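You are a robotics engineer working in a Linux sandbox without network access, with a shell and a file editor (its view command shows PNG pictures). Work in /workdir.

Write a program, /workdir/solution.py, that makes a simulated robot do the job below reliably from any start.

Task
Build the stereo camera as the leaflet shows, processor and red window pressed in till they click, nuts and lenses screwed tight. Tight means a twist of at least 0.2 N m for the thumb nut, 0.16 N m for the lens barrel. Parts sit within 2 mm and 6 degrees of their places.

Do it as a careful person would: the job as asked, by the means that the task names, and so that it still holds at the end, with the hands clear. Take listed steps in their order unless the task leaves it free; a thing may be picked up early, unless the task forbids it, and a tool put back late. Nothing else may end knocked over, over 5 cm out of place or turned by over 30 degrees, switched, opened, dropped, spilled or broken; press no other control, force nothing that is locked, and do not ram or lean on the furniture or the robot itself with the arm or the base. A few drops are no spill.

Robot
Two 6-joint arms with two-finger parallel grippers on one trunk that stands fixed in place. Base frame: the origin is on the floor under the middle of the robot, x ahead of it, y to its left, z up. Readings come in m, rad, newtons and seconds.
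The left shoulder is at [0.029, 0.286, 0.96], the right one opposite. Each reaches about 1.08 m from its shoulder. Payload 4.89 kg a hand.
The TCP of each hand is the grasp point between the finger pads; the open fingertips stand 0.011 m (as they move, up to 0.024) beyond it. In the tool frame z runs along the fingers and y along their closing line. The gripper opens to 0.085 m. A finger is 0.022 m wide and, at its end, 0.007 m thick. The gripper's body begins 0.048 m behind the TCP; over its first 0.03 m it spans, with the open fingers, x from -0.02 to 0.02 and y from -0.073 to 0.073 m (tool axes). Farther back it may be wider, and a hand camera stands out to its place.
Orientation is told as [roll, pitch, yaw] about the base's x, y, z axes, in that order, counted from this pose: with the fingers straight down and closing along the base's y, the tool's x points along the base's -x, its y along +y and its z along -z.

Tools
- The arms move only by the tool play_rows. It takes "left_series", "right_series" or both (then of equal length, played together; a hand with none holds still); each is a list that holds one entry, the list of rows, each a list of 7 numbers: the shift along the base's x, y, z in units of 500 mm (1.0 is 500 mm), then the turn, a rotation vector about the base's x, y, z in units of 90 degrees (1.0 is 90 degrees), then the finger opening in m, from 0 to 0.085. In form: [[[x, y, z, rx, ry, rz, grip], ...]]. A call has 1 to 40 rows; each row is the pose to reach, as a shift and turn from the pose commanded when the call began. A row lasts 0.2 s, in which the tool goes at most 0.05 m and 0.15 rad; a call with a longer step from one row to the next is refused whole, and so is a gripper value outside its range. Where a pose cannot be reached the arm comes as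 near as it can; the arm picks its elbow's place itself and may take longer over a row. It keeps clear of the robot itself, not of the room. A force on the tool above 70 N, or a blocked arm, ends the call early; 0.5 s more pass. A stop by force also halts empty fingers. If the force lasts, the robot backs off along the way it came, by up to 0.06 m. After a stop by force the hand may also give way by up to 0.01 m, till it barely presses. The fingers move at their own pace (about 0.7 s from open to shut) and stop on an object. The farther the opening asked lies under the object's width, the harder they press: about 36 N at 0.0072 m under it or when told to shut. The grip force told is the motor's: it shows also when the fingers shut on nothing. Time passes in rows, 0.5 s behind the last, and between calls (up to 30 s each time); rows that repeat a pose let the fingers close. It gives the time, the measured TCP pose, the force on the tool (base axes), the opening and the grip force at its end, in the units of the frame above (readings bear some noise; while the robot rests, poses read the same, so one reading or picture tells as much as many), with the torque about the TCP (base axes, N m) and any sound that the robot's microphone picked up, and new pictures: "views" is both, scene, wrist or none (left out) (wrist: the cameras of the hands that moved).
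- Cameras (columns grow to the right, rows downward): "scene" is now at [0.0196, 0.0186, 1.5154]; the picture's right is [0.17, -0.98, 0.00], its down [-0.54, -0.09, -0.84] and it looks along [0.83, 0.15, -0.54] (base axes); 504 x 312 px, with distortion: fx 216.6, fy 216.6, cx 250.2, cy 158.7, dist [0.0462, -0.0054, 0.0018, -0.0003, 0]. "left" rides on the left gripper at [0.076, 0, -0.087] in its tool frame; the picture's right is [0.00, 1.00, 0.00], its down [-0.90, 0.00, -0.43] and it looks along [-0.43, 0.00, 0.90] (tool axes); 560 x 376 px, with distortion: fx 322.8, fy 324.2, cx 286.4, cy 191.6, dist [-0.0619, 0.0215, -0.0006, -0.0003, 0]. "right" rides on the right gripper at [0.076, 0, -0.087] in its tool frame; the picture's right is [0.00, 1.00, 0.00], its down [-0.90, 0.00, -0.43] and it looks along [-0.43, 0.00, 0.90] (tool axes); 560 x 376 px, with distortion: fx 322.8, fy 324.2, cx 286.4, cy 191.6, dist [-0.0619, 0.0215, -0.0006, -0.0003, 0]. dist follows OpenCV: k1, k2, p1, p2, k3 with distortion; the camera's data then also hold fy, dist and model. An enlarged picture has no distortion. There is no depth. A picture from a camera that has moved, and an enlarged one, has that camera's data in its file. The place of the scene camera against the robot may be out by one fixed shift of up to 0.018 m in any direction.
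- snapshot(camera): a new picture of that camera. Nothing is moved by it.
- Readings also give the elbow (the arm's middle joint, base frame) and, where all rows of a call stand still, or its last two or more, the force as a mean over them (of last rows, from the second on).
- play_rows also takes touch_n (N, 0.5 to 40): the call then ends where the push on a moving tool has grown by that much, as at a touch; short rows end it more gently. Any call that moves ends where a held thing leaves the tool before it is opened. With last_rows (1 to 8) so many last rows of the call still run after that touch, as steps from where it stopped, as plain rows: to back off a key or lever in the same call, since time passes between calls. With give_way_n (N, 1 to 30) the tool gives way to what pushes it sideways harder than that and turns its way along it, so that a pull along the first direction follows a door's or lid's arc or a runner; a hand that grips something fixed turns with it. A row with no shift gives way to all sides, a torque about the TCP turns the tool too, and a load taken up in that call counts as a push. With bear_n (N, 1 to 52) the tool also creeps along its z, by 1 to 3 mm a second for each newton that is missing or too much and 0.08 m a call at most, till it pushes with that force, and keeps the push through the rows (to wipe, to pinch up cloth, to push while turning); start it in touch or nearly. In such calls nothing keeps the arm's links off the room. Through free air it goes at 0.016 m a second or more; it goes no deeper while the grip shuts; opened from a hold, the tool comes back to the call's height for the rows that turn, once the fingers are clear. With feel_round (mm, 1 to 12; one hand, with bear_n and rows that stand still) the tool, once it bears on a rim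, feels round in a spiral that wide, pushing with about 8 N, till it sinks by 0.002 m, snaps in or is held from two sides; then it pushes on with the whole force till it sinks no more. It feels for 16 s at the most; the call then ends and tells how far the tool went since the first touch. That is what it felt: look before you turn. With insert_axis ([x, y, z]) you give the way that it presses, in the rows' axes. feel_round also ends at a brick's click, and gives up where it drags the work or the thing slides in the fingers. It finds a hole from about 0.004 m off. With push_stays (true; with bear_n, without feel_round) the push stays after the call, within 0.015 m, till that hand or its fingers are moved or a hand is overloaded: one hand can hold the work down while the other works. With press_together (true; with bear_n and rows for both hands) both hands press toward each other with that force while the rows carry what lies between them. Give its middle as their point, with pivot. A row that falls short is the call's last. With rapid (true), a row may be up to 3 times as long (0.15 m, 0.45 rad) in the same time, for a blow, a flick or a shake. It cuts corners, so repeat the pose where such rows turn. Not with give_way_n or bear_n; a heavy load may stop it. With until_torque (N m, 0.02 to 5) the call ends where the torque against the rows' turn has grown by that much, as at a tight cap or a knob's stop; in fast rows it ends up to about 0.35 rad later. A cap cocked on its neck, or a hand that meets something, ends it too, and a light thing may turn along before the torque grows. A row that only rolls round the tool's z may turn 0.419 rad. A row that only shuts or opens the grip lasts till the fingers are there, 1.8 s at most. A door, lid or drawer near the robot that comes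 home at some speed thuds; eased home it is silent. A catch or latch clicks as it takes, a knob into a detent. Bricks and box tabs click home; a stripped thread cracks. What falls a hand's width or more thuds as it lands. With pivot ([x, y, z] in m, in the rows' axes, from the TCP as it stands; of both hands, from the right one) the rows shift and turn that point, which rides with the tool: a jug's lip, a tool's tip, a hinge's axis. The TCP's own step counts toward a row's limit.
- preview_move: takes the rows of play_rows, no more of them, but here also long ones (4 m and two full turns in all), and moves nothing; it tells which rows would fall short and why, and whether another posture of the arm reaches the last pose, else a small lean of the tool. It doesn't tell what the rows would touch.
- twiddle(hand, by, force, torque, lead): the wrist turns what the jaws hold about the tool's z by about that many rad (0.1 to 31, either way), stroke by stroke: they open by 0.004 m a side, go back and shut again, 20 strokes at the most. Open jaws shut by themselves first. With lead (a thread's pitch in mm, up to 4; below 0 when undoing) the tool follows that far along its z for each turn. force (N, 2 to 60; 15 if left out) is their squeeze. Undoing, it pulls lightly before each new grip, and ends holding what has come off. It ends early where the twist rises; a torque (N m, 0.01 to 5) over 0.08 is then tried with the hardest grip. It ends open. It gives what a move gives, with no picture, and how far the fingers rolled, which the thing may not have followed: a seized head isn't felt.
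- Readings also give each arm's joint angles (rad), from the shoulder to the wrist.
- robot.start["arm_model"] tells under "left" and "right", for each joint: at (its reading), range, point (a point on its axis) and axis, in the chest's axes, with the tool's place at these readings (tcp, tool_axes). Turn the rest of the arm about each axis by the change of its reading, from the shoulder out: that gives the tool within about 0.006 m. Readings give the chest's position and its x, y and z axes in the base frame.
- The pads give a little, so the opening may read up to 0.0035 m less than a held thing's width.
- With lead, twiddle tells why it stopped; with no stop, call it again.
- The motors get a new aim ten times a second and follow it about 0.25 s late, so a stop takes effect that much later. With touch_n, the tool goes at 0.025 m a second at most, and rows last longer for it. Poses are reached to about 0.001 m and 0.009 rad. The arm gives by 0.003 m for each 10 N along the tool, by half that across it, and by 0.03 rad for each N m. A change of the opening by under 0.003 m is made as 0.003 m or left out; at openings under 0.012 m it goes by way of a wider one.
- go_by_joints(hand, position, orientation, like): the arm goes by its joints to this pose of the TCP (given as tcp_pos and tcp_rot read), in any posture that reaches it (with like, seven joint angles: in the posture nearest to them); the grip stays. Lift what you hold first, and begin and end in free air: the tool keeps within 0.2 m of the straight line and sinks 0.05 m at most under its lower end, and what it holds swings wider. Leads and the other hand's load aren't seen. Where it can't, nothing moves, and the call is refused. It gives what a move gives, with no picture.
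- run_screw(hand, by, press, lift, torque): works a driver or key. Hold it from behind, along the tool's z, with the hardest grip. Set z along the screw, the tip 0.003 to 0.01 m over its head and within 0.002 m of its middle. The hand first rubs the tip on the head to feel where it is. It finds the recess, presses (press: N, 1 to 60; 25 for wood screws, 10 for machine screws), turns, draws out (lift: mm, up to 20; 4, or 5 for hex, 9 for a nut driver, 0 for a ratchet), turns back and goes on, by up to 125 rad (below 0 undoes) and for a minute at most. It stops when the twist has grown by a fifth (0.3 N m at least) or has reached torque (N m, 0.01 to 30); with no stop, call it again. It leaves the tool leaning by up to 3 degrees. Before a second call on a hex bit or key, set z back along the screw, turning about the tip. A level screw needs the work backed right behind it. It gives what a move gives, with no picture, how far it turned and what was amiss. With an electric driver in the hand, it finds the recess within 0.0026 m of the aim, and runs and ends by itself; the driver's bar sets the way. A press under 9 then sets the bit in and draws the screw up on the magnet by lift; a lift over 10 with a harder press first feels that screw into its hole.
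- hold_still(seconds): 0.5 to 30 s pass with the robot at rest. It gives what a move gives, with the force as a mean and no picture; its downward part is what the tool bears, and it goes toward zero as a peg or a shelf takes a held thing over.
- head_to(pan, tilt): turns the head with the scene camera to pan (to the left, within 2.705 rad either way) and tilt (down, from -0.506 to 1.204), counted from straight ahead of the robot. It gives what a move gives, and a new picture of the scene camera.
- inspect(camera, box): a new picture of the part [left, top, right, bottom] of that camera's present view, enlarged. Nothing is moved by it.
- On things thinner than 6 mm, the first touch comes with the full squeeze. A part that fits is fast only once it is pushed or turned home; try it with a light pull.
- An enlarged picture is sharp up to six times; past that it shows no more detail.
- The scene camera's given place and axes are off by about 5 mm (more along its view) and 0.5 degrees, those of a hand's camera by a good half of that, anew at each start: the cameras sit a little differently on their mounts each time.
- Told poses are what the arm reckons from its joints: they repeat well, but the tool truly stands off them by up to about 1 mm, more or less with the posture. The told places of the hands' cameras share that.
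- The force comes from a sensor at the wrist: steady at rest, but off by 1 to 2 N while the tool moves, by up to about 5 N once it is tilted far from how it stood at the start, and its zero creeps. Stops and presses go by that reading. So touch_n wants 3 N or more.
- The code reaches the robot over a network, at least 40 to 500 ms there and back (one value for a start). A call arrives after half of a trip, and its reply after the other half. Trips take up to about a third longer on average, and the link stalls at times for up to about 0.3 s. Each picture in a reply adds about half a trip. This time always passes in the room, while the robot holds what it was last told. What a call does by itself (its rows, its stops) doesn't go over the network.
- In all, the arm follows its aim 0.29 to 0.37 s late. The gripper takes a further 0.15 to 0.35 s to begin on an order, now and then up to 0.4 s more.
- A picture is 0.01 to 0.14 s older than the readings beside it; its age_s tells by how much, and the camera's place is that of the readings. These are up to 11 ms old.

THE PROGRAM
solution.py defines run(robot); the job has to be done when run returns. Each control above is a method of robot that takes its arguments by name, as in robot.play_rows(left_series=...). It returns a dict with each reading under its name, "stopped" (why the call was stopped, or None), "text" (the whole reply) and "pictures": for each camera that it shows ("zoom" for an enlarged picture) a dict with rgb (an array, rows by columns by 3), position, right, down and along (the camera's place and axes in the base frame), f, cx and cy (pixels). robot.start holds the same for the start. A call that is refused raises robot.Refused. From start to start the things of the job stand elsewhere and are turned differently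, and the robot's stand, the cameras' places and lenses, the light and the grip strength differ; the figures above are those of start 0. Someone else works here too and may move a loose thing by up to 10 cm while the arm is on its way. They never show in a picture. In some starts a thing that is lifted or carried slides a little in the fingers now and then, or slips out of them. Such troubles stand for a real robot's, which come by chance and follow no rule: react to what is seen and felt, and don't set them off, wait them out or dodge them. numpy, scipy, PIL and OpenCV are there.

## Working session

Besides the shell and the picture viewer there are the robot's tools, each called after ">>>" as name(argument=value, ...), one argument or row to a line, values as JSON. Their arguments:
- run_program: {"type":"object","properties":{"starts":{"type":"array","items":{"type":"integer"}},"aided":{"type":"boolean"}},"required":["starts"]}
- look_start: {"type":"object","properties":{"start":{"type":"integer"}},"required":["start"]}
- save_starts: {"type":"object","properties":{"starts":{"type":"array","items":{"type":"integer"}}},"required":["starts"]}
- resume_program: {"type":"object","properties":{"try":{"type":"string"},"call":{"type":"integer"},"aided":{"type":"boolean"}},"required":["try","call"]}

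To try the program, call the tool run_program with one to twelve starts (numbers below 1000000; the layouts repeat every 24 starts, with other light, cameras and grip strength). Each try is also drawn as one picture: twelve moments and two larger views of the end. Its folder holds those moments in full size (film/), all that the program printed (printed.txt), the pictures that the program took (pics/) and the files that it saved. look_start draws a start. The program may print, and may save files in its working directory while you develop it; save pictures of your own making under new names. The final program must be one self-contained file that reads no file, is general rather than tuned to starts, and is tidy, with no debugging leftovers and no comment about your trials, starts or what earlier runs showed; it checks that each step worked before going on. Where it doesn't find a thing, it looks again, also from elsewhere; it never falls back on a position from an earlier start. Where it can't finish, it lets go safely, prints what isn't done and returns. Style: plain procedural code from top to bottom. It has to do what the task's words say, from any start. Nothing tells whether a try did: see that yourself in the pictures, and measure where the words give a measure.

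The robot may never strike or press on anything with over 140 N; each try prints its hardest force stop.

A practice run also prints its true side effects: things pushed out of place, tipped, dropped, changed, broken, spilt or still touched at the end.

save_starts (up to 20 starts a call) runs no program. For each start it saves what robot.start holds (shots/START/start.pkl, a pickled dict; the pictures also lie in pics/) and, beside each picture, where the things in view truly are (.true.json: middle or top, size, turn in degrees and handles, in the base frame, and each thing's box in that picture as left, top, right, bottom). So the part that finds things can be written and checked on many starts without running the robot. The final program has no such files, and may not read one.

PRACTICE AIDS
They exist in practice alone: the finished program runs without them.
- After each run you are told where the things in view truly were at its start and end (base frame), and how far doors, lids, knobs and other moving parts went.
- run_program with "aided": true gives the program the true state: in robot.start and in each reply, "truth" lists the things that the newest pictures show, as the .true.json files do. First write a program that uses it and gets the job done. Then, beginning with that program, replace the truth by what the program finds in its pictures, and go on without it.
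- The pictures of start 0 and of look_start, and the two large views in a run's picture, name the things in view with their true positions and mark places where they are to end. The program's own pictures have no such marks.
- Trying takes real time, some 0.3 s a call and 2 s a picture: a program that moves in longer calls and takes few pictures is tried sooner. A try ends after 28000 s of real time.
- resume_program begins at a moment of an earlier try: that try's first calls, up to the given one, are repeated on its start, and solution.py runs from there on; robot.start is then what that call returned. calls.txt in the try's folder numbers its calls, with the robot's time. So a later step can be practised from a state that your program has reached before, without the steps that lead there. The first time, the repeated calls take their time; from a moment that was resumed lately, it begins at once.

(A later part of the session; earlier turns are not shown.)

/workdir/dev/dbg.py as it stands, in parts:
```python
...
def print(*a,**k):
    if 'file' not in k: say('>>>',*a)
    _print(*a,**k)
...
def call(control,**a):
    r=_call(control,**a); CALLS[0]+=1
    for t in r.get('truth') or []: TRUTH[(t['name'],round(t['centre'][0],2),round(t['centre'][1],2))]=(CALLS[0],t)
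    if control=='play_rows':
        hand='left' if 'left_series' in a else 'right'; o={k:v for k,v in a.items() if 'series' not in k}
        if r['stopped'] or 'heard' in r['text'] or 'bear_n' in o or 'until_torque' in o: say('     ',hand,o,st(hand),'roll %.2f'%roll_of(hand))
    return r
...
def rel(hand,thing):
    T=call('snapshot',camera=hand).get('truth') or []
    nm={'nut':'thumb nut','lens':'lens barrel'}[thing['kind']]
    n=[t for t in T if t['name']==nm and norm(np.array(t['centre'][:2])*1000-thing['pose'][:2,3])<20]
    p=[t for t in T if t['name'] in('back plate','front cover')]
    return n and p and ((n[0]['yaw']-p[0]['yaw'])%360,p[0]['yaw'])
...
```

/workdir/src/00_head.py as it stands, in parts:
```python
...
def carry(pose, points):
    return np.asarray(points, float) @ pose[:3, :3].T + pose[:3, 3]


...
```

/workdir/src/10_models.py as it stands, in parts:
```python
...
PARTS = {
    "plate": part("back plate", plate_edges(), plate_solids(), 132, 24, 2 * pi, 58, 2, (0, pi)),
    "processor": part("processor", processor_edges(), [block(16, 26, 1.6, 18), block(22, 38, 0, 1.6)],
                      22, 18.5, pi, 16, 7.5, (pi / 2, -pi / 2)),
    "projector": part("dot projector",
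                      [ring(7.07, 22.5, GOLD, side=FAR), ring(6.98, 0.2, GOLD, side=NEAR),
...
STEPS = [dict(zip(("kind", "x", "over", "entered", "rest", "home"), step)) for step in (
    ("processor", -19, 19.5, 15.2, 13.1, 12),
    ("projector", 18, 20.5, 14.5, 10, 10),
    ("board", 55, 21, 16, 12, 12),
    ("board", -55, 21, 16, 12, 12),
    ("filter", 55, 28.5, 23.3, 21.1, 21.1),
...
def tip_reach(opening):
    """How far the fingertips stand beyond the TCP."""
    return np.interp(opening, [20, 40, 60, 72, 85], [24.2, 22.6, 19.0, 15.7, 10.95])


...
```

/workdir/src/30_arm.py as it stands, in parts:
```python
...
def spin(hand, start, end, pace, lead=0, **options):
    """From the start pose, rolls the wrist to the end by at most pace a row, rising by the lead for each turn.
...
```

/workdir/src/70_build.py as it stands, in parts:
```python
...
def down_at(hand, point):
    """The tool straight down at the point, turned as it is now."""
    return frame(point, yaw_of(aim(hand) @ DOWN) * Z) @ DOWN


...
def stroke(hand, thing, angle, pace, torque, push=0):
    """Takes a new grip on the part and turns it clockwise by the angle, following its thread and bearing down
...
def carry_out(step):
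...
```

```bash
cd /workdir && cat src/00_head.py src/30_arm.py && cat dev/tight.py && cat dev/mk.py
```

```text
"""Builds the stereo camera of the leaflet.

Lengths are in mm, angles in rad, and a pose is a 4 x 4 matrix in the robot's base frame.
"""
from functools import cache

import cv2
import numpy as np
from numpy import pi
from numpy.linalg import inv, norm
from scipy.ndimage import binary_dilation, gaussian_filter1d
from scipy.sparse.csgraph import shortest_path
from scipy.spatial.transform import Rotation

X, Y, Z = np.eye(3)
DOWN = np.diag([-1.0, 1.0, -1.0, 1.0])
SIDES = {"left": 1, "right": -1}
TABLE = 740

bench = {}      # the robot, its newest readings and what is known of the table
hands = {}      # for each hand: its camera, the opening asked of it and what it holds
things = []     # the parts that were found: kind, pose and, once built in, the seat on the back plate


class Setback(Exception):
    """A step did not go as it should."""


# ---------------------------------------------------------------- Geometry

def frame(shift=(0, 0, 0), turn=(0, 0, 0)):
    pose = np.eye(4)
    pose[:3, :3] = Rotation.from_rotvec(turn).as_matrix()
    pose[:3, 3] = shift
    return pose


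def carry(pose, points):
    return np.asarray(points, float) @ pose[:3, :3].T + pose[:3, 3]


def twist(pose):
    """The shift and the rotation vector of a pose."""
    return np.r_[pose[:3, 3], Rotation.from_matrix(pose[:3, :3]).as_rotvec()]


def raised(pose, height):
    return frame(height * Z) @ pose


def yaw_of(pose):
    return np.arctan2(pose[1, 0], pose[0, 0])


def upright(pose, height):
    """The same place and yaw, but level and at this height."""
    return frame((*pose[:2, 3], height), yaw_of(pose) * Z)


def wrap(angle):
    return (angle + pi) % (2 * pi) - pi


def grid(spans, step):
    """The points of a grid that reaches so far to either side along each axis."""
    axes = [step * np.arange(-(span // step), span // step + 1) for span in spans]
    return np.stack(np.meshgrid(*axes), -1).reshape(-1, len(spans))


def box_points(boxes, step):
    return np.concatenate([np.stack(np.meshgrid(*(np.linspace(a, b, int(abs(b - a) / step) + 2)
                                                  for a, b in zip(*box))), -1).reshape(-1, 3) for box in boxes])


def block(sx, sy, low, high, at=(0, 0), radius=0):
    """An upright convex solid, as the planes that bound it: a box, grown sideways by a radius."""
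    angles = np.arange(16) * pi / 8
    normals = np.column_stack([np.cos(angles), np.sin(angles)])
    reach = np.abs(normals) @ [sx / 2, sy / 2] + radius + normals @ at
    walls = np.column_stack([normals, np.zeros(16), -reach])
    return np.vstack([walls, [0, 0, 1, -high], [0, 0, -1, low]])


def drum(radius, low, high, at=(0, 0)):
    return block(0, 0, low, high, at, radius)


def ends_of(solid):
    """The heights of a solid's bottom and top."""
    return solid[17, 3], -solid[16, 3]


def width_of(solid, direction):
    return -2 * solid[np.argmax(solid[:, :3] @ direction), 3]


def corners_of(solid):
    walls = np.stack([solid[:16], np.roll(solid[:16], 1, 0)], 1)
    return [(x, y, z) for x, y in np.linalg.solve(walls[..., :2], -walls[..., 3:])[..., 0] for z in ends_of(solid)]


def posed(solids, pose, grow=0):
    """The solids in a pose, with their walls moved out by grow; their ends only ever move in."""
    solids = np.asarray(solids) @ inv(pose)
    solids[..., 3] -= np.r_[np.full(16, grow), min(grow, 0), min(grow, 0)]
    return solids


def heights_over(solids, points):
    """For each solid, plane and point: how far the point lies outside the plane."""
    return solids[..., :3] @ points.T + solids[..., 3:]


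def hidden(points, eye, solids):
    """Which points the solids hide from the eye."""
    start = heights_over(solids, points)
    change = heights_over(solids, eye[None]) - start
    crossing = -start / np.where(np.abs(change) < 1e-9, 1e-9, change)
    enter = np.where(change <= -1e-9, crossing, 0).max(1)
    leave = np.where(change > -1e-9, crossing, 1).min(1)
    return (enter < leave).any(0)


# ---------------------------------------------------------------- Moving the arms

def call(control, **arguments):
    try:
        reply = getattr(bench["robot"], control)(**arguments)
    except bench["robot"].Refused as refusal:
        raise Setback(f"{control} was refused: {refusal}")
    sounds = reply["text"].partition("heard:")[2]
    bench["clicked"] |= "snap" in sounds or "click" in sounds
    if "left_tcp_pos" in reply:
        bench["readings"] = reply
        for hand, state in hands.items():
            if state["load"]:
                state["load"]["pose"] = tool(hand) @ state["in_hand"]
    return reply


def reading(hand, name):
    return np.array(bench["readings"][f"{hand}_{name}"], float)


def gap_of(hand):
    return 1000 * reading(hand, "opening")


def tool(hand):
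    turn = Rotation.from_euler("xyz", reading(hand, "tcp_rot")).as_rotvec()
    return frame(1000 * reading(hand, "tcp_pos"), turn) @ DOWN


def aim(hand):
    """The pose last commanded, from which rows are counted."""
    return hands[hand]["aim"]


def posture(hand, pose):
    """For a pose of the tool: how far the arm stays short of its full stretch and of the table, its heading
    and the wrist's roll."""
    wrist = carry(pose, -242 * Z) - hands[hand]["shoulder"]
    heading = np.arctan2(wrist[1], wrist[0]) + SIDES[hand] * np.arcsin(134 / max(norm(wrist[:2]), 134))
    across = np.array([-np.sin(heading), np.cos(heading), 0])
    link = np.cross(pose[:3, 2], across)
    link /= norm(link)
    joint = wrist - 100 * link - (wrist @ across) * across
    slack = min(816.8 - norm(joint), joint[2] + hands[hand]["shoulder"][2] - TABLE - 100)
    return slack, heading, np.arctan2(-link @ pose[:3, 1], -link @ pose[:3, 0])


def coordinates(hand, pose):
    """A pose as place, lean and yaw, with the yaw counted the way that the wrist can get there."""
    axis = np.cross(-Z, pose[:3, 2])
    lean = axis * np.arccos(min(-pose[2, 2], 1.0)) / (norm(axis) + 1e-12)
    _, heading, roll = posture(hand, pose)
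    yaw = heading + roll + wrap(yaw_of(frame(turn=-lean) @ pose @ DOWN) - heading - roll)
    return np.r_[pose[:3, 3], lean, yaw]


def pose_at(station):
    """The pose that has these coordinates."""
    return frame(station[:3], station[3:6]) @ frame(turn=station[6] * Z) @ DOWN


def play(hand, poses, **options):
    """Takes the tool through the poses, a row each."""
    start, turn, rows = aim(hand), np.zeros(3), []
    for pose in poses:
        short = twist(pose @ inv(start))[3:]
        turn = short if norm(short - turn) < pi else short * (1 - 2 * pi / norm(short))
        rows.append([*(pose - start)[:3, 3] / 500, *turn / (pi / 2), hands[hand]["opening"] / 1000])
    reply = call("play_rows", **{f"{hand}_series": [rows]}, **options)
    told, real, stopped = poses[-1].copy(), tool(hand), reply["stopped"]
    if norm(twist(told @ inv(real))[3:]) > 0.03 or stopped and "row's line" not in stopped:
        told = real
    miss = (real - told)[:3, 3]
    told[:3, 3] += miss * np.where(np.abs(miss) > 1.3, 1, 0.3)
    hands[hand]["aim"] = told
    load = hands[hand]["load"]
    if load and ("left the tool" in (stopped or "") or gap_of(hand) < PARTS[load["kind"]]["width"] - 5):
        let_go(hand, FINGER_ROOM)
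        lose(load)
        raise Setback(f"the {PARTS[load['kind']]['name']} slipped out of the fingers")
    return reply


def move(hand, goal, pace=45, **options):
    """Goes straight to the goal, by at most pace mm a row, and tells whether nothing stopped it."""
    start, end = coordinates(hand, aim(hand)), coordinates(hand, goal)
    way = end - start
    count = int(max(norm(way[:3]) / pace, (norm(way[3:6]) + abs(way[6])) / 0.13)) + 1
    speeds = np.r_[0.25, 0.6, np.ones(count - 1), 0.5, 0.15] if count > 1 and pace > 10 else np.ones(count)
    stations = start + np.outer(np.r_[np.cumsum(speeds) / speeds.sum(), 1], way)
    poses = [pose_at(station) for station in stations]
    for rows in np.array_split(np.array(poses), len(poses) // 41 + 1):
        if play(hand, rows, **options)["stopped"]:
            return False
    return True


def set_fingers(hand, opening):
    hands[hand]["opening"] = float(np.clip(opening, 0, 85))
    play(hand, [aim(hand)] * 3)


def let_go(hand, room):
    load, hands[hand]["load"] = hands[hand]["load"], None
    set_fingers(hand, max(PARTS[load["kind"]]["width"], gap_of(hand)) + room)


def bear(hand, force):
    """Pushes along the fingers with this force for a moment."""
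    play(hand, [aim(hand)] * 10, bear_n=force)


def roll_of(hand):
    return posture(hand, tool(hand))[2]


def spin(hand, start, end, pace, lead=0, **options):
    """From the start pose, rolls the wrist to the end by at most pace a row, rising by the lead for each turn.
    Tells what stopped it, if anything."""
    angle = end - roll_of(hand)
    speeds = np.r_[0, 0, np.minimum([0.05, 0.15, 0.3], pace), np.full(int(abs(angle) / pace), pace)]
    turns = angle * np.cumsum(speeds) / speeds.sum()
    poses = [raised(start @ frame(turn=-turn * Z), lead * turn / (2 * pi)) for turn in turns]
    return play(hand, poses, **options)["stopped"]


import glob,re,sys,ast,numpy as np
for r in sorted(sum((glob.glob('runs/%s_*'%a) for a in sys.argv[1:]),[])):
    L=open(r+'/trace.txt').read().splitlines(); out=[]; cur=None; flags=''; land=None; g=0; zs=[]
    for i,l in enumerate(L):
        m=re.search(r"confirm \('(nut|lens)', ([\d.]+)\)",l)
        if m: cur=m.groups()
        m=re.search(r"until_torque': (0\.\d+).*bear_n.* p \[.* ([\d.]+) *\] F.*gap [\d.]+/(\d+) (row)?",l)
        if m: flags+='T' if m[4] else '-'; g=m[3]; zs.append(round(float(m[2])))
        m=re.search(r"see \d+ (nut|lens) .* at \[ *([-\d.]+) +([-\d.]+)",l)
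        if m: at=np.array([float(m[2]),float(m[3])])
        if cur and '   truth' in l:
            T=ast.literal_eval(l.split('truth ')[1]); nm={'nut':'thumb nut','lens':'lens barr'}[cur[0]]
            n=[t for t in T if t[0]==nm and np.hypot(*(at-t[1:3]))<8]; p=[t for t in T if t[0]=='back plat']
            if n and p:
                rel=n[0][4]-p[0][4]
                if cur[1] in('21.3','42.5'): land=rel; flags=''; zs=[]
                elif land is not None: out.append('%s %4d %-3s %s'%(cur[0],(land-rel+180)%360-180,flags,zs if cur[0]=='nut' else ''))
            cur=None
    print(r[5:],'g',g,' | '.join(out))
# mk.py [clean | BODY.py [state.pkl]]
import sys,base64,glob,pickle,zlib
parts=sorted(glob.glob('/workdir/src/[0-9]*.py'))
s=''.join(open(p).read() for p in parts)
a=sys.argv[1:]
if a!=['clean']:
    s+=open('/workdir/dev/dbg.py').read()
    if a: s+=open(a[0]).read()
    if len(a)>1:
        b=open(a[1],'rb').read(); s+='\nBLOB=%r\n'%base64.b64encode(zlib.compress(b)).decode(); print('call',pickle.loads(b)['call'])
open('/workdir/solution.py','w').write(s)
compile(s,'solution.py','exec')
```

```bash
cd /workdir && python3 dev/tight.py 035 038 039 041; cat dev/b_tq.py; cat dev/dbg.py; grep -n "SCREWED\|PITCH\|PRESSED" src/10_models.py; grep -n "nut" src/10_models.py
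```

```text
035_start0 g 36 nut   20 T-  [785, 784] | nut   18 T-  [786, 783] | lens   -5 TT   | lens   -6 TT  
035_start10 g 36 nut   23 TT  [786, 784] | nut   19 TT  [786, 786] | lens   -7 TT   | lens   -6 TT  
035_start4 g 44 nut   20 TT  [786, 785] | nut   18 TT  [786, 784] | lens   -7 TT   | lens   -4 TT  
035_start7 g 32 nut   20 T-  [784, 783] | nut   17 T-  [786, 782] | lens   -6 TT   | lens   -4 TT  
038_start24 g 37 nut   21 T-  [785, 783] | nut   17 T-  [786, 783] | lens   -5 TT   | lens   -6 TT  
038_start25 g 26 nut   19 T-  [785, 783] | nut   16 T-  [785, 783] | lens   -6 TT   | lens   -7 TT  
038_start26 g 23 nut   15 T-  [785, 783] | nut   13 T-  [785, 783] | lens   -7 TT   | lens   -8 TT  
038_start27 g 27 nut   16 T-  [785, 783] | nut   16 T-  [784, 783] | lens   -7 TT   | lens   -9 TT  
038_start29 g 29 nut   19 T-  [785, 784] | nut   14 -T- [782, 781, 782] | lens   -4 TT   | lens    0 TTTT  | lens   -8 TT  
038_start30 g 39 nut   23 T-  [784, 783] | nut   18 T-  [786, 783] | lens   -6 TT   | lens   -7 TT  
039_start28 g 30 nut   14 T-  [785, 782] | nut   13 T-  [784, 781] | lens   -5 TT   | lens   -6 TT  
039_start31 g 28 nut   20 T-  [786, 783] | nut   17 T-  [784, 783] | lens   -7 TT   | lens   -7 TT  
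039_start32 g 34 nut   18 T-  [785, 782] | nut   17 T-  [786, 783] | lens   -6 TT   | lens   -7 TT  
039_start33 g 42 nut   24 TT  [786, 784] | nut   19 TT  [786, 784] | lens   -8 TT   | lens  -10 TT  
039_start34 g 24 nut   18 T-  [784, 784] | nut   16 T-  [786, 784] | lens   -7 TT   | lens   -6 TT  
039_start35 g 25 nut   23 -T- [783, 779, 782] | nut   15 T-  [784, 783] | lens   -8 TT   | lens   -5 TT  
041_start49 g 37 nut   19 TT  [786, 785] | nut   17 TT  [786, 785] | lens   -5 TT   | lens   -8 TT  
041_start50 g 30 nut   20 T-  [784, 783] | nut   15 T-  [786, 783] | lens   -7 TT   | lens   -7 TT  
041_start51 g 33 nut   18 T-  [784, 782] | nut   17 -T- [782, 780, 782] | lens   -3 TT   | lens   -6 TT  
041_start53 g 29 nut   21 T-  [784, 783] | nut   14 T-  [783, 782] | lens    0 TT   | lens   -4 TT  
041_start54 g 35 nut   21 TT  [786, 785] | nut   18 TT  [786, 784] | lens   -6 TT   | lens   -2 TT  
041_start56 g 22 nut   13 T-  [785, 783] | nut   15 -T- [783, 781, 783] | lens   -1 TT   | lens   -7 TT  
041_start57 g 26 nut   20 T-  [784, 783] | nut   15 T-  [785, 783] | lens   -6 TT   | lens   -7 TT  
041_start59 g 31 nut   26 T-  [786, 784] | nut   18 TT  [785, 784] | lens   -7 TT   | lens   -6 TT  
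def rel(hand,thing):
    r=call('snapshot',camera=hand); T=r['truth']
    nm={'nut':'thumb nut','lens':'lens barrel'}[thing['kind']]
    n=min((t for t in T if t['name']==nm),key=lambda t:norm(np.array(t['centre'][:2])*1000-thing['pose'][:2,3]))
    p=[t for t in T if t['name'] in('back plate',)][0]
    return (n['yaw']-p['yaw'])%360,p['yaw'],n['centre'][2]
_stroke=stroke
def stroke(hand,thing,angle,pace,torque,push=0):
    r=_stroke(hand,thing,angle,pace,torque,push)
    if r or angle<5: print('stroke',angle,round(torque,2),r,rel(hand,thing))
    return r
_screw=screw
def screw(hand,thing,step):
    _screw(hand,thing,step)
    model=PARTS[thing['kind']]
    point=carry(thing['pose'],(model['grip_at']+tip_reach(model['width'])+3)*Z)
    spin(hand,down_at(hand,point),-0.3,0.4); set_fingers(hand,0); print('gripped',reading(hand,'ft_torque'),rel(hand,thing))
    spin(hand,aim(hand),0.6,0.05,PITCH,bear_n=8); print('undone',reading(hand,'ft_torque'),rel(hand,thing))
    set_fingers(hand,model['width']+8); spin(hand,down_at(hand,point),0.6,0.4); set_fingers(hand,0)
    start=aim(hand)
    for k in range(1,17):
        play(hand,[aim(hand)@frame(turn=0.035*Z),aim(hand)@frame(turn=0.07*Z)],bear_n=8)
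        print(k,'T %.3f'%reading(hand,'ft_torque')[2],'roll %.1f'%np.degrees(roll_of(hand)),rel(hand,thing))
    set_fingers(hand,model['width']+8)
def body(robot):
    carry_out(STEPS[7])


# ---- dev logging
import pickle,time as _time
np.set_printoptions(suppress=True,linewidth=220,precision=2)
SHOT=[0]; CALLS=[0]; LOG=[]; OUT=open('trace.txt','w'); QUIET=[0]
def say(*a): print('[%4.0f c%d]'%(bench['readings']['t'],CALLS[0]),*a,file=OUT,flush=True)
_print=print
def print(*a,**k):
    if 'file' not in k: say('>>>',*a)
    _print(*a,**k)
def overlay(name,view,pts):
    im=(255*(np.clip(view['image'],0,255)/255)**0.75).astype(np.uint8)
    im=cv2.resize(im,None,fx=1.5,fy=1.5,interpolation=cv2.INTER_CUBIC)
    for p in pts: cv2.circle(im,tuple(((p+0.5)*24-8).astype(int)),18,(255,255,0),-1,cv2.LINE_AA,4)
    cv2.imwrite('v%03d_%s.jpg'%(SHOT[0],name),im[:,:,::-1]); SHOT[0]+=1
def small(v): return dict(v,image=cv2.imencode('.jpg',v['image'].round().astype(np.uint8),[cv2.IMWRITE_JPEG_QUALITY,97,cv2.IMWRITE_JPEG_SAMPLING_FACTOR,cv2.IMWRITE_JPEG_SAMPLING_FACTOR_444])[1])
_measure=measure; TRIED=[]
def measure(thing,view,pose0,*a,**k):
    pose,share=_measure(thing,view,pose0,*a,**k)
    if QUIET[0]: TRIED.append((thing['kind'],share,pose,view)); return pose,share
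    d=twist(inv(pose0)@pose); e=shown(thing,pose,view)
    say('   see',SHOT[0],thing['kind'],'share %.2f n %d'%(share,len(e)),'d',d[:3],np.degrees(d[3:]),'at',pose[:3,3])
    LOG.append(dict(shot=SHOT[0],kind=thing['kind'],view=small(view),pose0=pose0,pose=pose,edges=e.astype(np.float32),share=share,args=(a,k),others=[(t['kind'],t['pose'].copy()) for t in things if t is not thing]))
    overlay(thing['kind'],view,project(view,carry(pose,e[:,0]))[0])
    return pose,share
_identify=identify
def identify(hand,view,place,length):
    QUIET[0]=1; TRIED.clear(); r=_identify(hand,view,place,length); QUIET[0]=0
    at=place[:2,3]
    if TRIED:
        T=sorted(TRIED,key=lambda t:-t[1]); k,s,p,v=T[0]
        say('  blob',SHOT[0],at.round(),round(length),'->',r and r['kind'],r and r['pose'][:2,3],r and '%.0f'%np.degrees(yaw_of(r['pose'])),[(t[0],round(float(t[1]),2)) for t in T[:3]])
        LOG.append(dict(shot=SHOT[0],kind='blob',hand=hand,view=small(v),wide=small(view),place=place,tried=[t[:3] for t in T],others=[(t['kind'],t['pose'].copy()) for t in things]))
        overlay('blob_'+k,v,project(v,carry(p,shown({'kind':k,'seat':None},p,v)[:,0]))[0])
    return r
def st(hand):
    r=bench['readings']; load=hands[hand]['load']
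    return 'p %s F %s T %s gap %.1f/%.0f %s %s %s'%(tool(hand)[:3,3],reading(hand,'wrist_force'),reading(hand,'ft_torque'),gap_of(hand),reading(hand,'finger_force'),(r['stopped'] or '')[:80].replace('stopped in ','').replace('the force on the tool changed by as much as was asked','touch'),r['text'].partition('heard:')[2][:40].strip(),'load %s'%(inv(bench['work'])@load['pose'])[:3,3] if load and 'work' in bench else '')
_call=call; TRUTH={}
def call(control,**a):
    r=_call(control,**a); CALLS[0]+=1
    for t in r.get('truth') or []: TRUTH[(t['name'],round(t['centre'][0],2),round(t['centre'][1],2))]=(CALLS[0],t)
    if control=='play_rows':
        hand='left' if 'left_series' in a else 'right'; o={k:v for k,v in a.items() if 'series' not in k}
        if r['stopped'] or 'heard' in r['text'] or 'bear_n' in o or 'until_torque' in o: say('     ',hand,o,st(hand),'roll %.2f'%roll_of(hand))
    return r
def truths(since=3):
    return [(t['name'][:9],*[int(round(1000*c)) for c in t['centre']],int(t['yaw']),int(t.get('tilt',0))) for c,t in TRUTH.values() if c>CALLS[0]-since]
_confirm=confirm
def confirm(hand,step,h):
    try: _confirm(hand,step,h)
    finally: say('   truth',truths(1))
_look=look_around
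def look_around(hand):
    c=CALLS[0]; r=_look(hand)
    if r: say('   odd',[p[:2,3].round().tolist() for p in r])
    if 'work' in bench: say('   truth',truths(CALLS[0]-c))
    return r
def tiltof(q): return np.degrees(np.arccos(np.clip(q[2,2],-1,1)))
_ba=best_attitude; FITS=[]
def best_attitude(thing,views,point,att):
    r=_ba(thing,views,point,att); FITS.append((point,*r)); return r
_mo=make_out
def make_out(kind,views,place):
    FITS.clear(); t=_time.process_time(); r=_mo(kind,views,place); mid=PARTS[kind]['height']/2*Z
    say('  make_out',SHOT[0],kind,place[:2,3].round(),'%.0fs'%(_time.process_time()-t),' '.join('%s(%.2f t%.0f %s)'%('*' if r and q is r['pose'] else '',s,tiltof(q),carry(q,mid).round()) if s else '-' for p,s,q in FITS))
    tr=[t for t in truths(1) if np.hypot(t[1]-place[0,3],t[2]-place[1,3])<110 and not any(norm(t[1:3]-o['pose'][:2,3])<4 for o in things)]; say('   truth',tr)
    LOG.append(dict(shot=SHOT[0],kind='seek',what=kind,views=[small(v) for v in views],place=place,things=[dict(t) for t in things],truth=tr,pose=r and r['pose']))
    for v in views: overlay('seek_'+kind,v,project(v,carry(r['pose'],shown(r,r['pose'],v)[:,0]))[0] if r else [])
    return r
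_way_up=way_up
def way_up(thing):
    t=_time.process_time(); r=_way_up(thing)
    if r is None:
        LOG.append(dict(kind='noway',thing=dict(thing),things=[dict(t) for t in things if t is not thing],bare=bench['bare'].copy(),hands=pickle.dumps(hands))); return r
    hand,hold,opening,room,spot=r; opening=(opening,room)
    say('way_up',thing['kind'],hand,'tilt %.0f -> %.0f'%(tiltof(thing['pose']),tiltof(spot)),'tool z',(thing['pose']@hold)[:3,2],(spot@hold)[:3,2],'opening',opening,'spot',spot[:3,3],'%.0fs'%(_time.process_time()-t)); return r
_route=route
def route(hand,goal):
    r=_route(hand,goal)
    if len(r)>2: say('   route',[p[:2,3].round().astype(int).tolist() for p in r])
    return r
def traced(name,show=lambda *a:''):
    f=globals()[name]
    def g(*a,**k):
        say(name,show(*a)); t=_time.process_time(); return f(*a,**k)
    globals()[name]=g
traced('pick',lambda hand,t,hold:(hand,t['kind'],t['pose'][:2,3],'lean %.2f'%np.arccos(min(1,-hold[2,2])),'posture',np.array(posture(hand,t['pose']@hold))))
traced('set_down',lambda hand,spot:(hand,spot[:2,3],'%.0f'%np.degrees(yaw_of(spot))))
traced('survey',lambda *a:a); traced('take_stock'); traced('look_around',lambda h:(h,tool(h)[:3,3])); traced('make_room',lambda t,p:t['kind']); traced('confirm',lambda h,s,z:(s['kind'],z))
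traced('let_go',lambda h,r:st(h))
_forget=forget
def forget(t): say('forget',t['kind'],t['pose'][:3,3]); _forget(t)
_calibrate=calibrate
def calibrate(hand):
    m=hands[hand]['mount']; r=_calibrate(hand); say('calibrate',hand,r,twist(inv(m)@hands[hand]['mount'])*[1,1,1,1e3,1e3,1e3]); return r
def save(name):
    pickle.dump(dict(hands=hands,things=things,call=CALLS[0],bench={k:v for k,v in bench.items() if k not in ('robot','readings')}),open('state_%s.pkl'%name,'wb'))
def restore(robot,blob):
    import base64,zlib
    s=pickle.loads(zlib.decompress(base64.b64decode(blob))); bench.update(s['bench'],robot=robot,readings=robot.start); things[:]=s['things']; hands.update(s['hands']); CALLS[0]=s['call']
    if 'left_tcp_pos' not in robot.start:
        bench['readings']=robot.hold_still(seconds=0.5); CALLS[0]+=1
_carry_out=carry_out
def carry_out(step):
    i=[k for k,s in enumerate(STEPS) if s is step][0]
    say('=== step',i,step['kind'],step['x']); save('%02d_c%d'%(i,CALLS[0])); _carry_out(step)
_lay=lay_out_plate
def lay_out_plate():
    say('found',len(things),sorted((t['kind'],*t['pose'][:2,3].round().astype(int).tolist()) for t in things)); cv2.imwrite('bare.png',255*bench['bare'].T); save('found_c%d'%CALLS[0]); _lay()
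_run=run
def run(robot):
    try:
        if 'BLOB' in globals(): restore(robot,BLOB); body(robot)
        elif 'body' in globals(): set_up(robot); body(robot)
        else: _run(robot)
    finally: say('cpu %.0f'%_time.process_time()); pickle.dump(LOG,open('log.pkl','wb'))
def rest_from(i):
    undone=STEPS[i:]
    while undone and persist(carry_out,undone[0]): undone.pop(0)
    persist(withdraw); print('undone',len(undone))
def rel(hand,thing):
    T=call('snapshot',camera=hand).get('truth') or []
    nm={'nut':'thumb nut','lens':'lens barrel'}[thing['kind']]
    n=[t for t in T if t['name']==nm and norm(np.array(t['centre'][:2])*1000-thing['pose'][:2,3])<20]
    p=[t for t in T if t['name'] in('back plate','front cover')]
    return n and p and ((n[0]['yaw']-p[0]['yaw'])%360,p[0]['yaw'])
_stroke=stroke
def stroke(hand,thing,angle,pace,torque,push=0):
    r=_stroke(hand,thing,angle,pace,torque,push)
    if r or angle<5: say('STROKE',thing['kind'],round(torque,2),r,rel(hand,thing))
    return r
177:PRESSED = {"processor": 18.4, "window": 15.7}     # the height of the face to press on
178:SCREWED = {"nut": 0.2, "lens": 0.16}            # the twist that counts as tight, in N m
179:PITCH = 1
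120:    "nut": part("thumb nut",
135:           "nut": (0.15, 0.1, 0.15), "window": (1.1, 0.02, -0.7), "lens": (0.12, 0.1, -1.1)}
136:TUMBLING = ("processor", "projector", "filter", "nut", "window", "lens")
172:    ("nut", 113, 27, 22.8, 21.3, 14.3),
173:    ("nut", -113, 27, 22.8, 21.3, 14.3),
178:SCREWED = {"nut": 0.2, "lens": 0.16}            # the twist that counts as tight, in N m
```

```bash
cd /workdir && sed -n 112,130p src/10_models.py; ls runs/041_start56/ | grep state_0[78]; grep -n "STROKE\|until_torque': 0.[23]" runs/041_start56/trace.txt | cut -c1-260 | head -20
cat > dev/b_tq2.py <<'E'
_screw=screw
def screw(hand,thing,step):
    _screw(hand,thing,step)
    print('after screw',rel(hand,thing))
    for k in range(4):
        r=stroke(hand,thing,0.55,0.07,0.32,0.3); print('again',r,rel(hand,thing))
    for k in range(2):
        r=stroke(hand,thing,1.2,0.1,0.32,0.3); print('long',r,rel(hand,thing))
    model=PARTS[thing['kind']]
    point=carry(thing['pose'],(model['grip_at']+tip_reach(model['width']))*Z)
    spin(hand,down_at(hand,point),0.0,0.4)
    r=call('twiddle',hand=hand,by=1.0,force=60,torque=0.32); print(r['text'][:900]); print('twiddle',rel(hand,thing))
def body(robot):
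    carry_out(STEPS[7])
E
python3 dev/mk.py dev/b_tq2.py runs/041_start56/state_07_*.pkl
```

```text
    "filter": part("filter cell",
                   [ring(9.06, 12.75, RED, side=FAR), ring(8.96, 0.56, RED, side=NEAR),
                    ring(6.55, 13.4, RED, hole=True)],
                   [drum(9, 0, 13.5)], 9, 14, 0, 18, 7),
    "cover": part("front cover", cover_edges(),
                  [block(160, 54, 0, 28.5), block(254, 28, 0, 4.3), drum(16.7, 0, 34.5, (55, 0)),
                   drum(16.7, 0, 34.5, (-55, 0)), drum(11, 0, 31.5, (18, 0))],
                  128, 35, 2 * pi, 54, 6, (0, pi)),
    "nut": part("thumb nut",
                [ring(12.24, 15.18, GREY, side=FAR), ring(12.82, 14.8, GREY, side=NEAR),
                 ring(3.49, 15, LIGHT, side=FAR, hole=True), ring(3.49, 14.6, LIGHT, side=NEAR, hole=True)],
                [drum(12.8, 5, 14.8), drum(8, 0, 5)], 13, 15, 0, 25.5, 4),
    "window": part("red window",
                   [ring(11.03, 14.3, RED, side=FAR), ring(11, 3.82, RED, side=NEAR), ring(6.98, 16.1, RED, hole=True)],
                   [drum(11, 4, 15), drum(7, 0, 4)], 11, 16, 0, 22, 7),
    "lens": part("lens barrel",
                 [ring(15.4, 32.7, DARK, side=FAR), ring(15.96, 6, DARK, side=NEAR),
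                  ring(15.73, 28.95, LIGHT, side=NEAR), ring(15.73, 30.45, DARK, side=NEAR)],
                 [drum(16, 6, 32.5), drum(12.5, 0, 6)], 16.5, 33, 0, 32.6, 17.5),
state_07_c255.pkl
state_08_c327.pkl
171:[ 552 c309] STROKE nut 0.1 True (333.0, 88.0)
172:[ 561 c312]       left {'until_torque': 0.22, 'bear_n': 6.869999999999999} p [796.6 171.5 784.7] F [ 0.1 -0.3  0.4] T [ 0.06 -0.06 -0.12] gap 25.5/23 row 10 (left hand): the torque grew by the amount asked; the commande   roll 0.07
173:[ 563 c314] STROKE nut 0.22 True (328.0, 88.0)
174:[ 571 c317]       left {'until_torque': 0.32, 'bear_n': 6.99} p [796.6 171.1 782.8] F [-0.7  0.3  5.2] T [0.05 0.   0.12] gap 25.5/22    roll -0.26
175:[ 573 c319] STROKE nut 0.32 False (326.0, 88.0)
200:[ 713 c381] STROKE nut 0.1 True (166.0, 88.0)
201:[ 726 c384]       right {'until_torque': 0.22, 'bear_n': 6.81} p [789.  -54.4 783.1] F [-1.6 -1.   6.5] T [-0.07  0.02  0.14] gap 26.0/23    roll -0.35
202:[ 728 c386] STROKE nut 0.22 False (156.0, 88.0)
203:[ 735 c389]       right {'until_torque': 0.22, 'bear_n': 7.02} p [788.2 -54.2 781.3] F [-0.1  0.3 -0.1] T [-0.04 -0.03 -0.12] gap 25.5/23 row 8 (right hand): the torque grew by the amount asked; the commande   roll 0.15
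204:[ 737 c391] STROKE nut 0.22 True (156.0, 88.0)
205:[ 745 c394]       right {'until_torque': 0.32, 'bear_n': 6.930000000000001} p [788.9 -54.3 783.1] F [ 1.  -0.3  4.8] T [ 0.02 -0.07  0.13] gap 25.5/23    roll -0.27
206:[ 747 c396] STROKE nut 0.32 False (155.0, 88.0)
250:[ 926 c485] STROKE lens 0.1 True (291.0, 85.0)
252:[ 935 c490] STROKE lens 0.18 True (285.0, 85.0)
253:[ 942 c493]       left {'until_torque': 0.28, 'bear_n': 6.84} p [795.1 112.4 821.9] F [ 0.  -0.3  0.2] T [ 0.12 -0.03 -0.3 ] gap 32.0/22 row 8 (left hand): the torque grew by the amount asked; the commanded   roll 0.02
254:[ 944 c495] STROKE lens 0.28 True (272.0, 85.0)
279:[1064 c550] STROKE lens 0.1 True (93.0, 85.0)
281:[1071 c555] STROKE lens 0.18 True (91.0, 85.0)
282:[1077 c558]       right {'until_torque': 0.28, 'bear_n': 6.72} p [785.2   3.2 821.8] F [-0.4  0.2 -0.6] T [ 0.02 -0.11 -0.29] gap 32.4/22 row 5 (right hand): the torque grew by the amount asked; the commande   roll 0.16
283:[1079 c560] STROKE lens 0.28 True (83.0, 85.0)
call 255
```

>>> resume_program(
  try="041_start56",
  call=255,
  aided=true,
)

```text
start 56: the program ran to its end; ended at 669 s after 112 calls; force stops 0; side effects: none; picture: runs/042_start56/film.png
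truly, at the start (base frame, m): back plate middle [0.792, 0.059, 0.752], turned 88.0 degrees; sensor board middle [0.796, 0.304, 0.747], turned 91.0 degrees; filter cell middle [0.782, 0.248, 0.747], turned -80.0 degrees; sensor board middle [0.712, 0.049, 0.747], turned -76.0 degrees; filter cell middle [0.932, -0.123, 0.747], turned 160.0 degrees; dot projector middle [0.761, -0.114, 0.752], turned -24.0 degrees; front cover middle [0.965, 0.091, 0.757], turned -69.0 degrees; processor module middle [0.897, 0.279, 0.749], turned 116.0 degrees; thumb nut middle [0.86, 0.164, 0.747], turned 69.0 degrees; thumb nut middle [0.873, -0.124, 0.747], turned -145.0 degrees; projector window middle [0.817, -0.293, 0.748], turned 47.0 degrees; lens barrel middle [0.77, 0.415, 0.756], turned 31.0 degrees; lens barrel middle [0.714, -0.063, 0.756], turned 150.0 degrees
truly, at the end (base frame, m): back plate middle [0.791, 0.059, 0.752], turned 87.0 degrees; sensor board middle [0.789, 0.004, 0.759], turned 87.0 degrees; filter cell middle [0.793, 0.114, 0.768], turned -127.0 degrees; sensor board middle [0.793, 0.114, 0.759], turned -92.0 degrees; filter cell middle [0.79, 0.004, 0.768], turned 168.0 degrees; dot projector middle [0.792, 0.077, 0.762], turned 34.0 degrees; front cover middle [0.792, 0.059, 0.767], turned 87.0 degrees; thumb nut middle [0.796, 0.172, 0.762], turned 41.0 degrees; thumb nut middle [0.873, -0.124, 0.747], turned -145.0 degrees; projector window middle [0.817, -0.293, 0.748], turned 47.0 degrees; lens barrel middle [0.714, -0.063, 0.756], turned 150.0 degrees
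after screw (325.0, 88.0)
again False (323.0, 88.0)
again False (321.0, 88.0)
again False (320.0, 88.0)
again False (319.0, 88.0)
long False (316.0, 88.0)
long False (314.0, 88.0)
t: 657.7
left_tcp_pos: [0.7962, 0.1717, 0.7793]
left_tcp_rot: [0.0, -0.001, -1.157]
left_wrist_force: [-0.1, -0.8, -0.1]
left_mean force: [-0.15, -0.61, -0.01]
left_ft_torque: [0.09, -0.03, 0.0]
left_opening: 0.0384
left_finger_force: 0.0
left_joint angles: [0.152, 0.894, 0.0, 1.229, 2.122, 1.569, -1.007]
left_elbow: [0.386, 0.363, 1.2269]
right_tcp_pos: [0.4701, -0.4299, 0.9703]
right_tcp_rot: [-0.002, 0.003, 0.007]
right_wrist_force: [-0.1, -0.2, -0.1]
right_mean force: [-0.1, -0.01, -0.35]
right_ft_torque: [0.02, 0.0, -0.02]
right_opening: 0.0488
right_finger_force: 0.0
right_joint angles: [-0.356, -0.155, 0.0, 2.168, 2.009, 1.573, -0.363]
right_elbow: [0.0011, -0.3909, 1.38]
chest position: [-0.0, 0.0, 0.9597]
chest axes: [[1.0, 0.0, 0.0], [0.0, 1.0, 0.0], [0.0, 0.0, 1.0]]
head pan, tilt: [0.028, 0.74]
fingers rolled: 0.995
strokes: 1
twiddle (314.0, 87.0)
```

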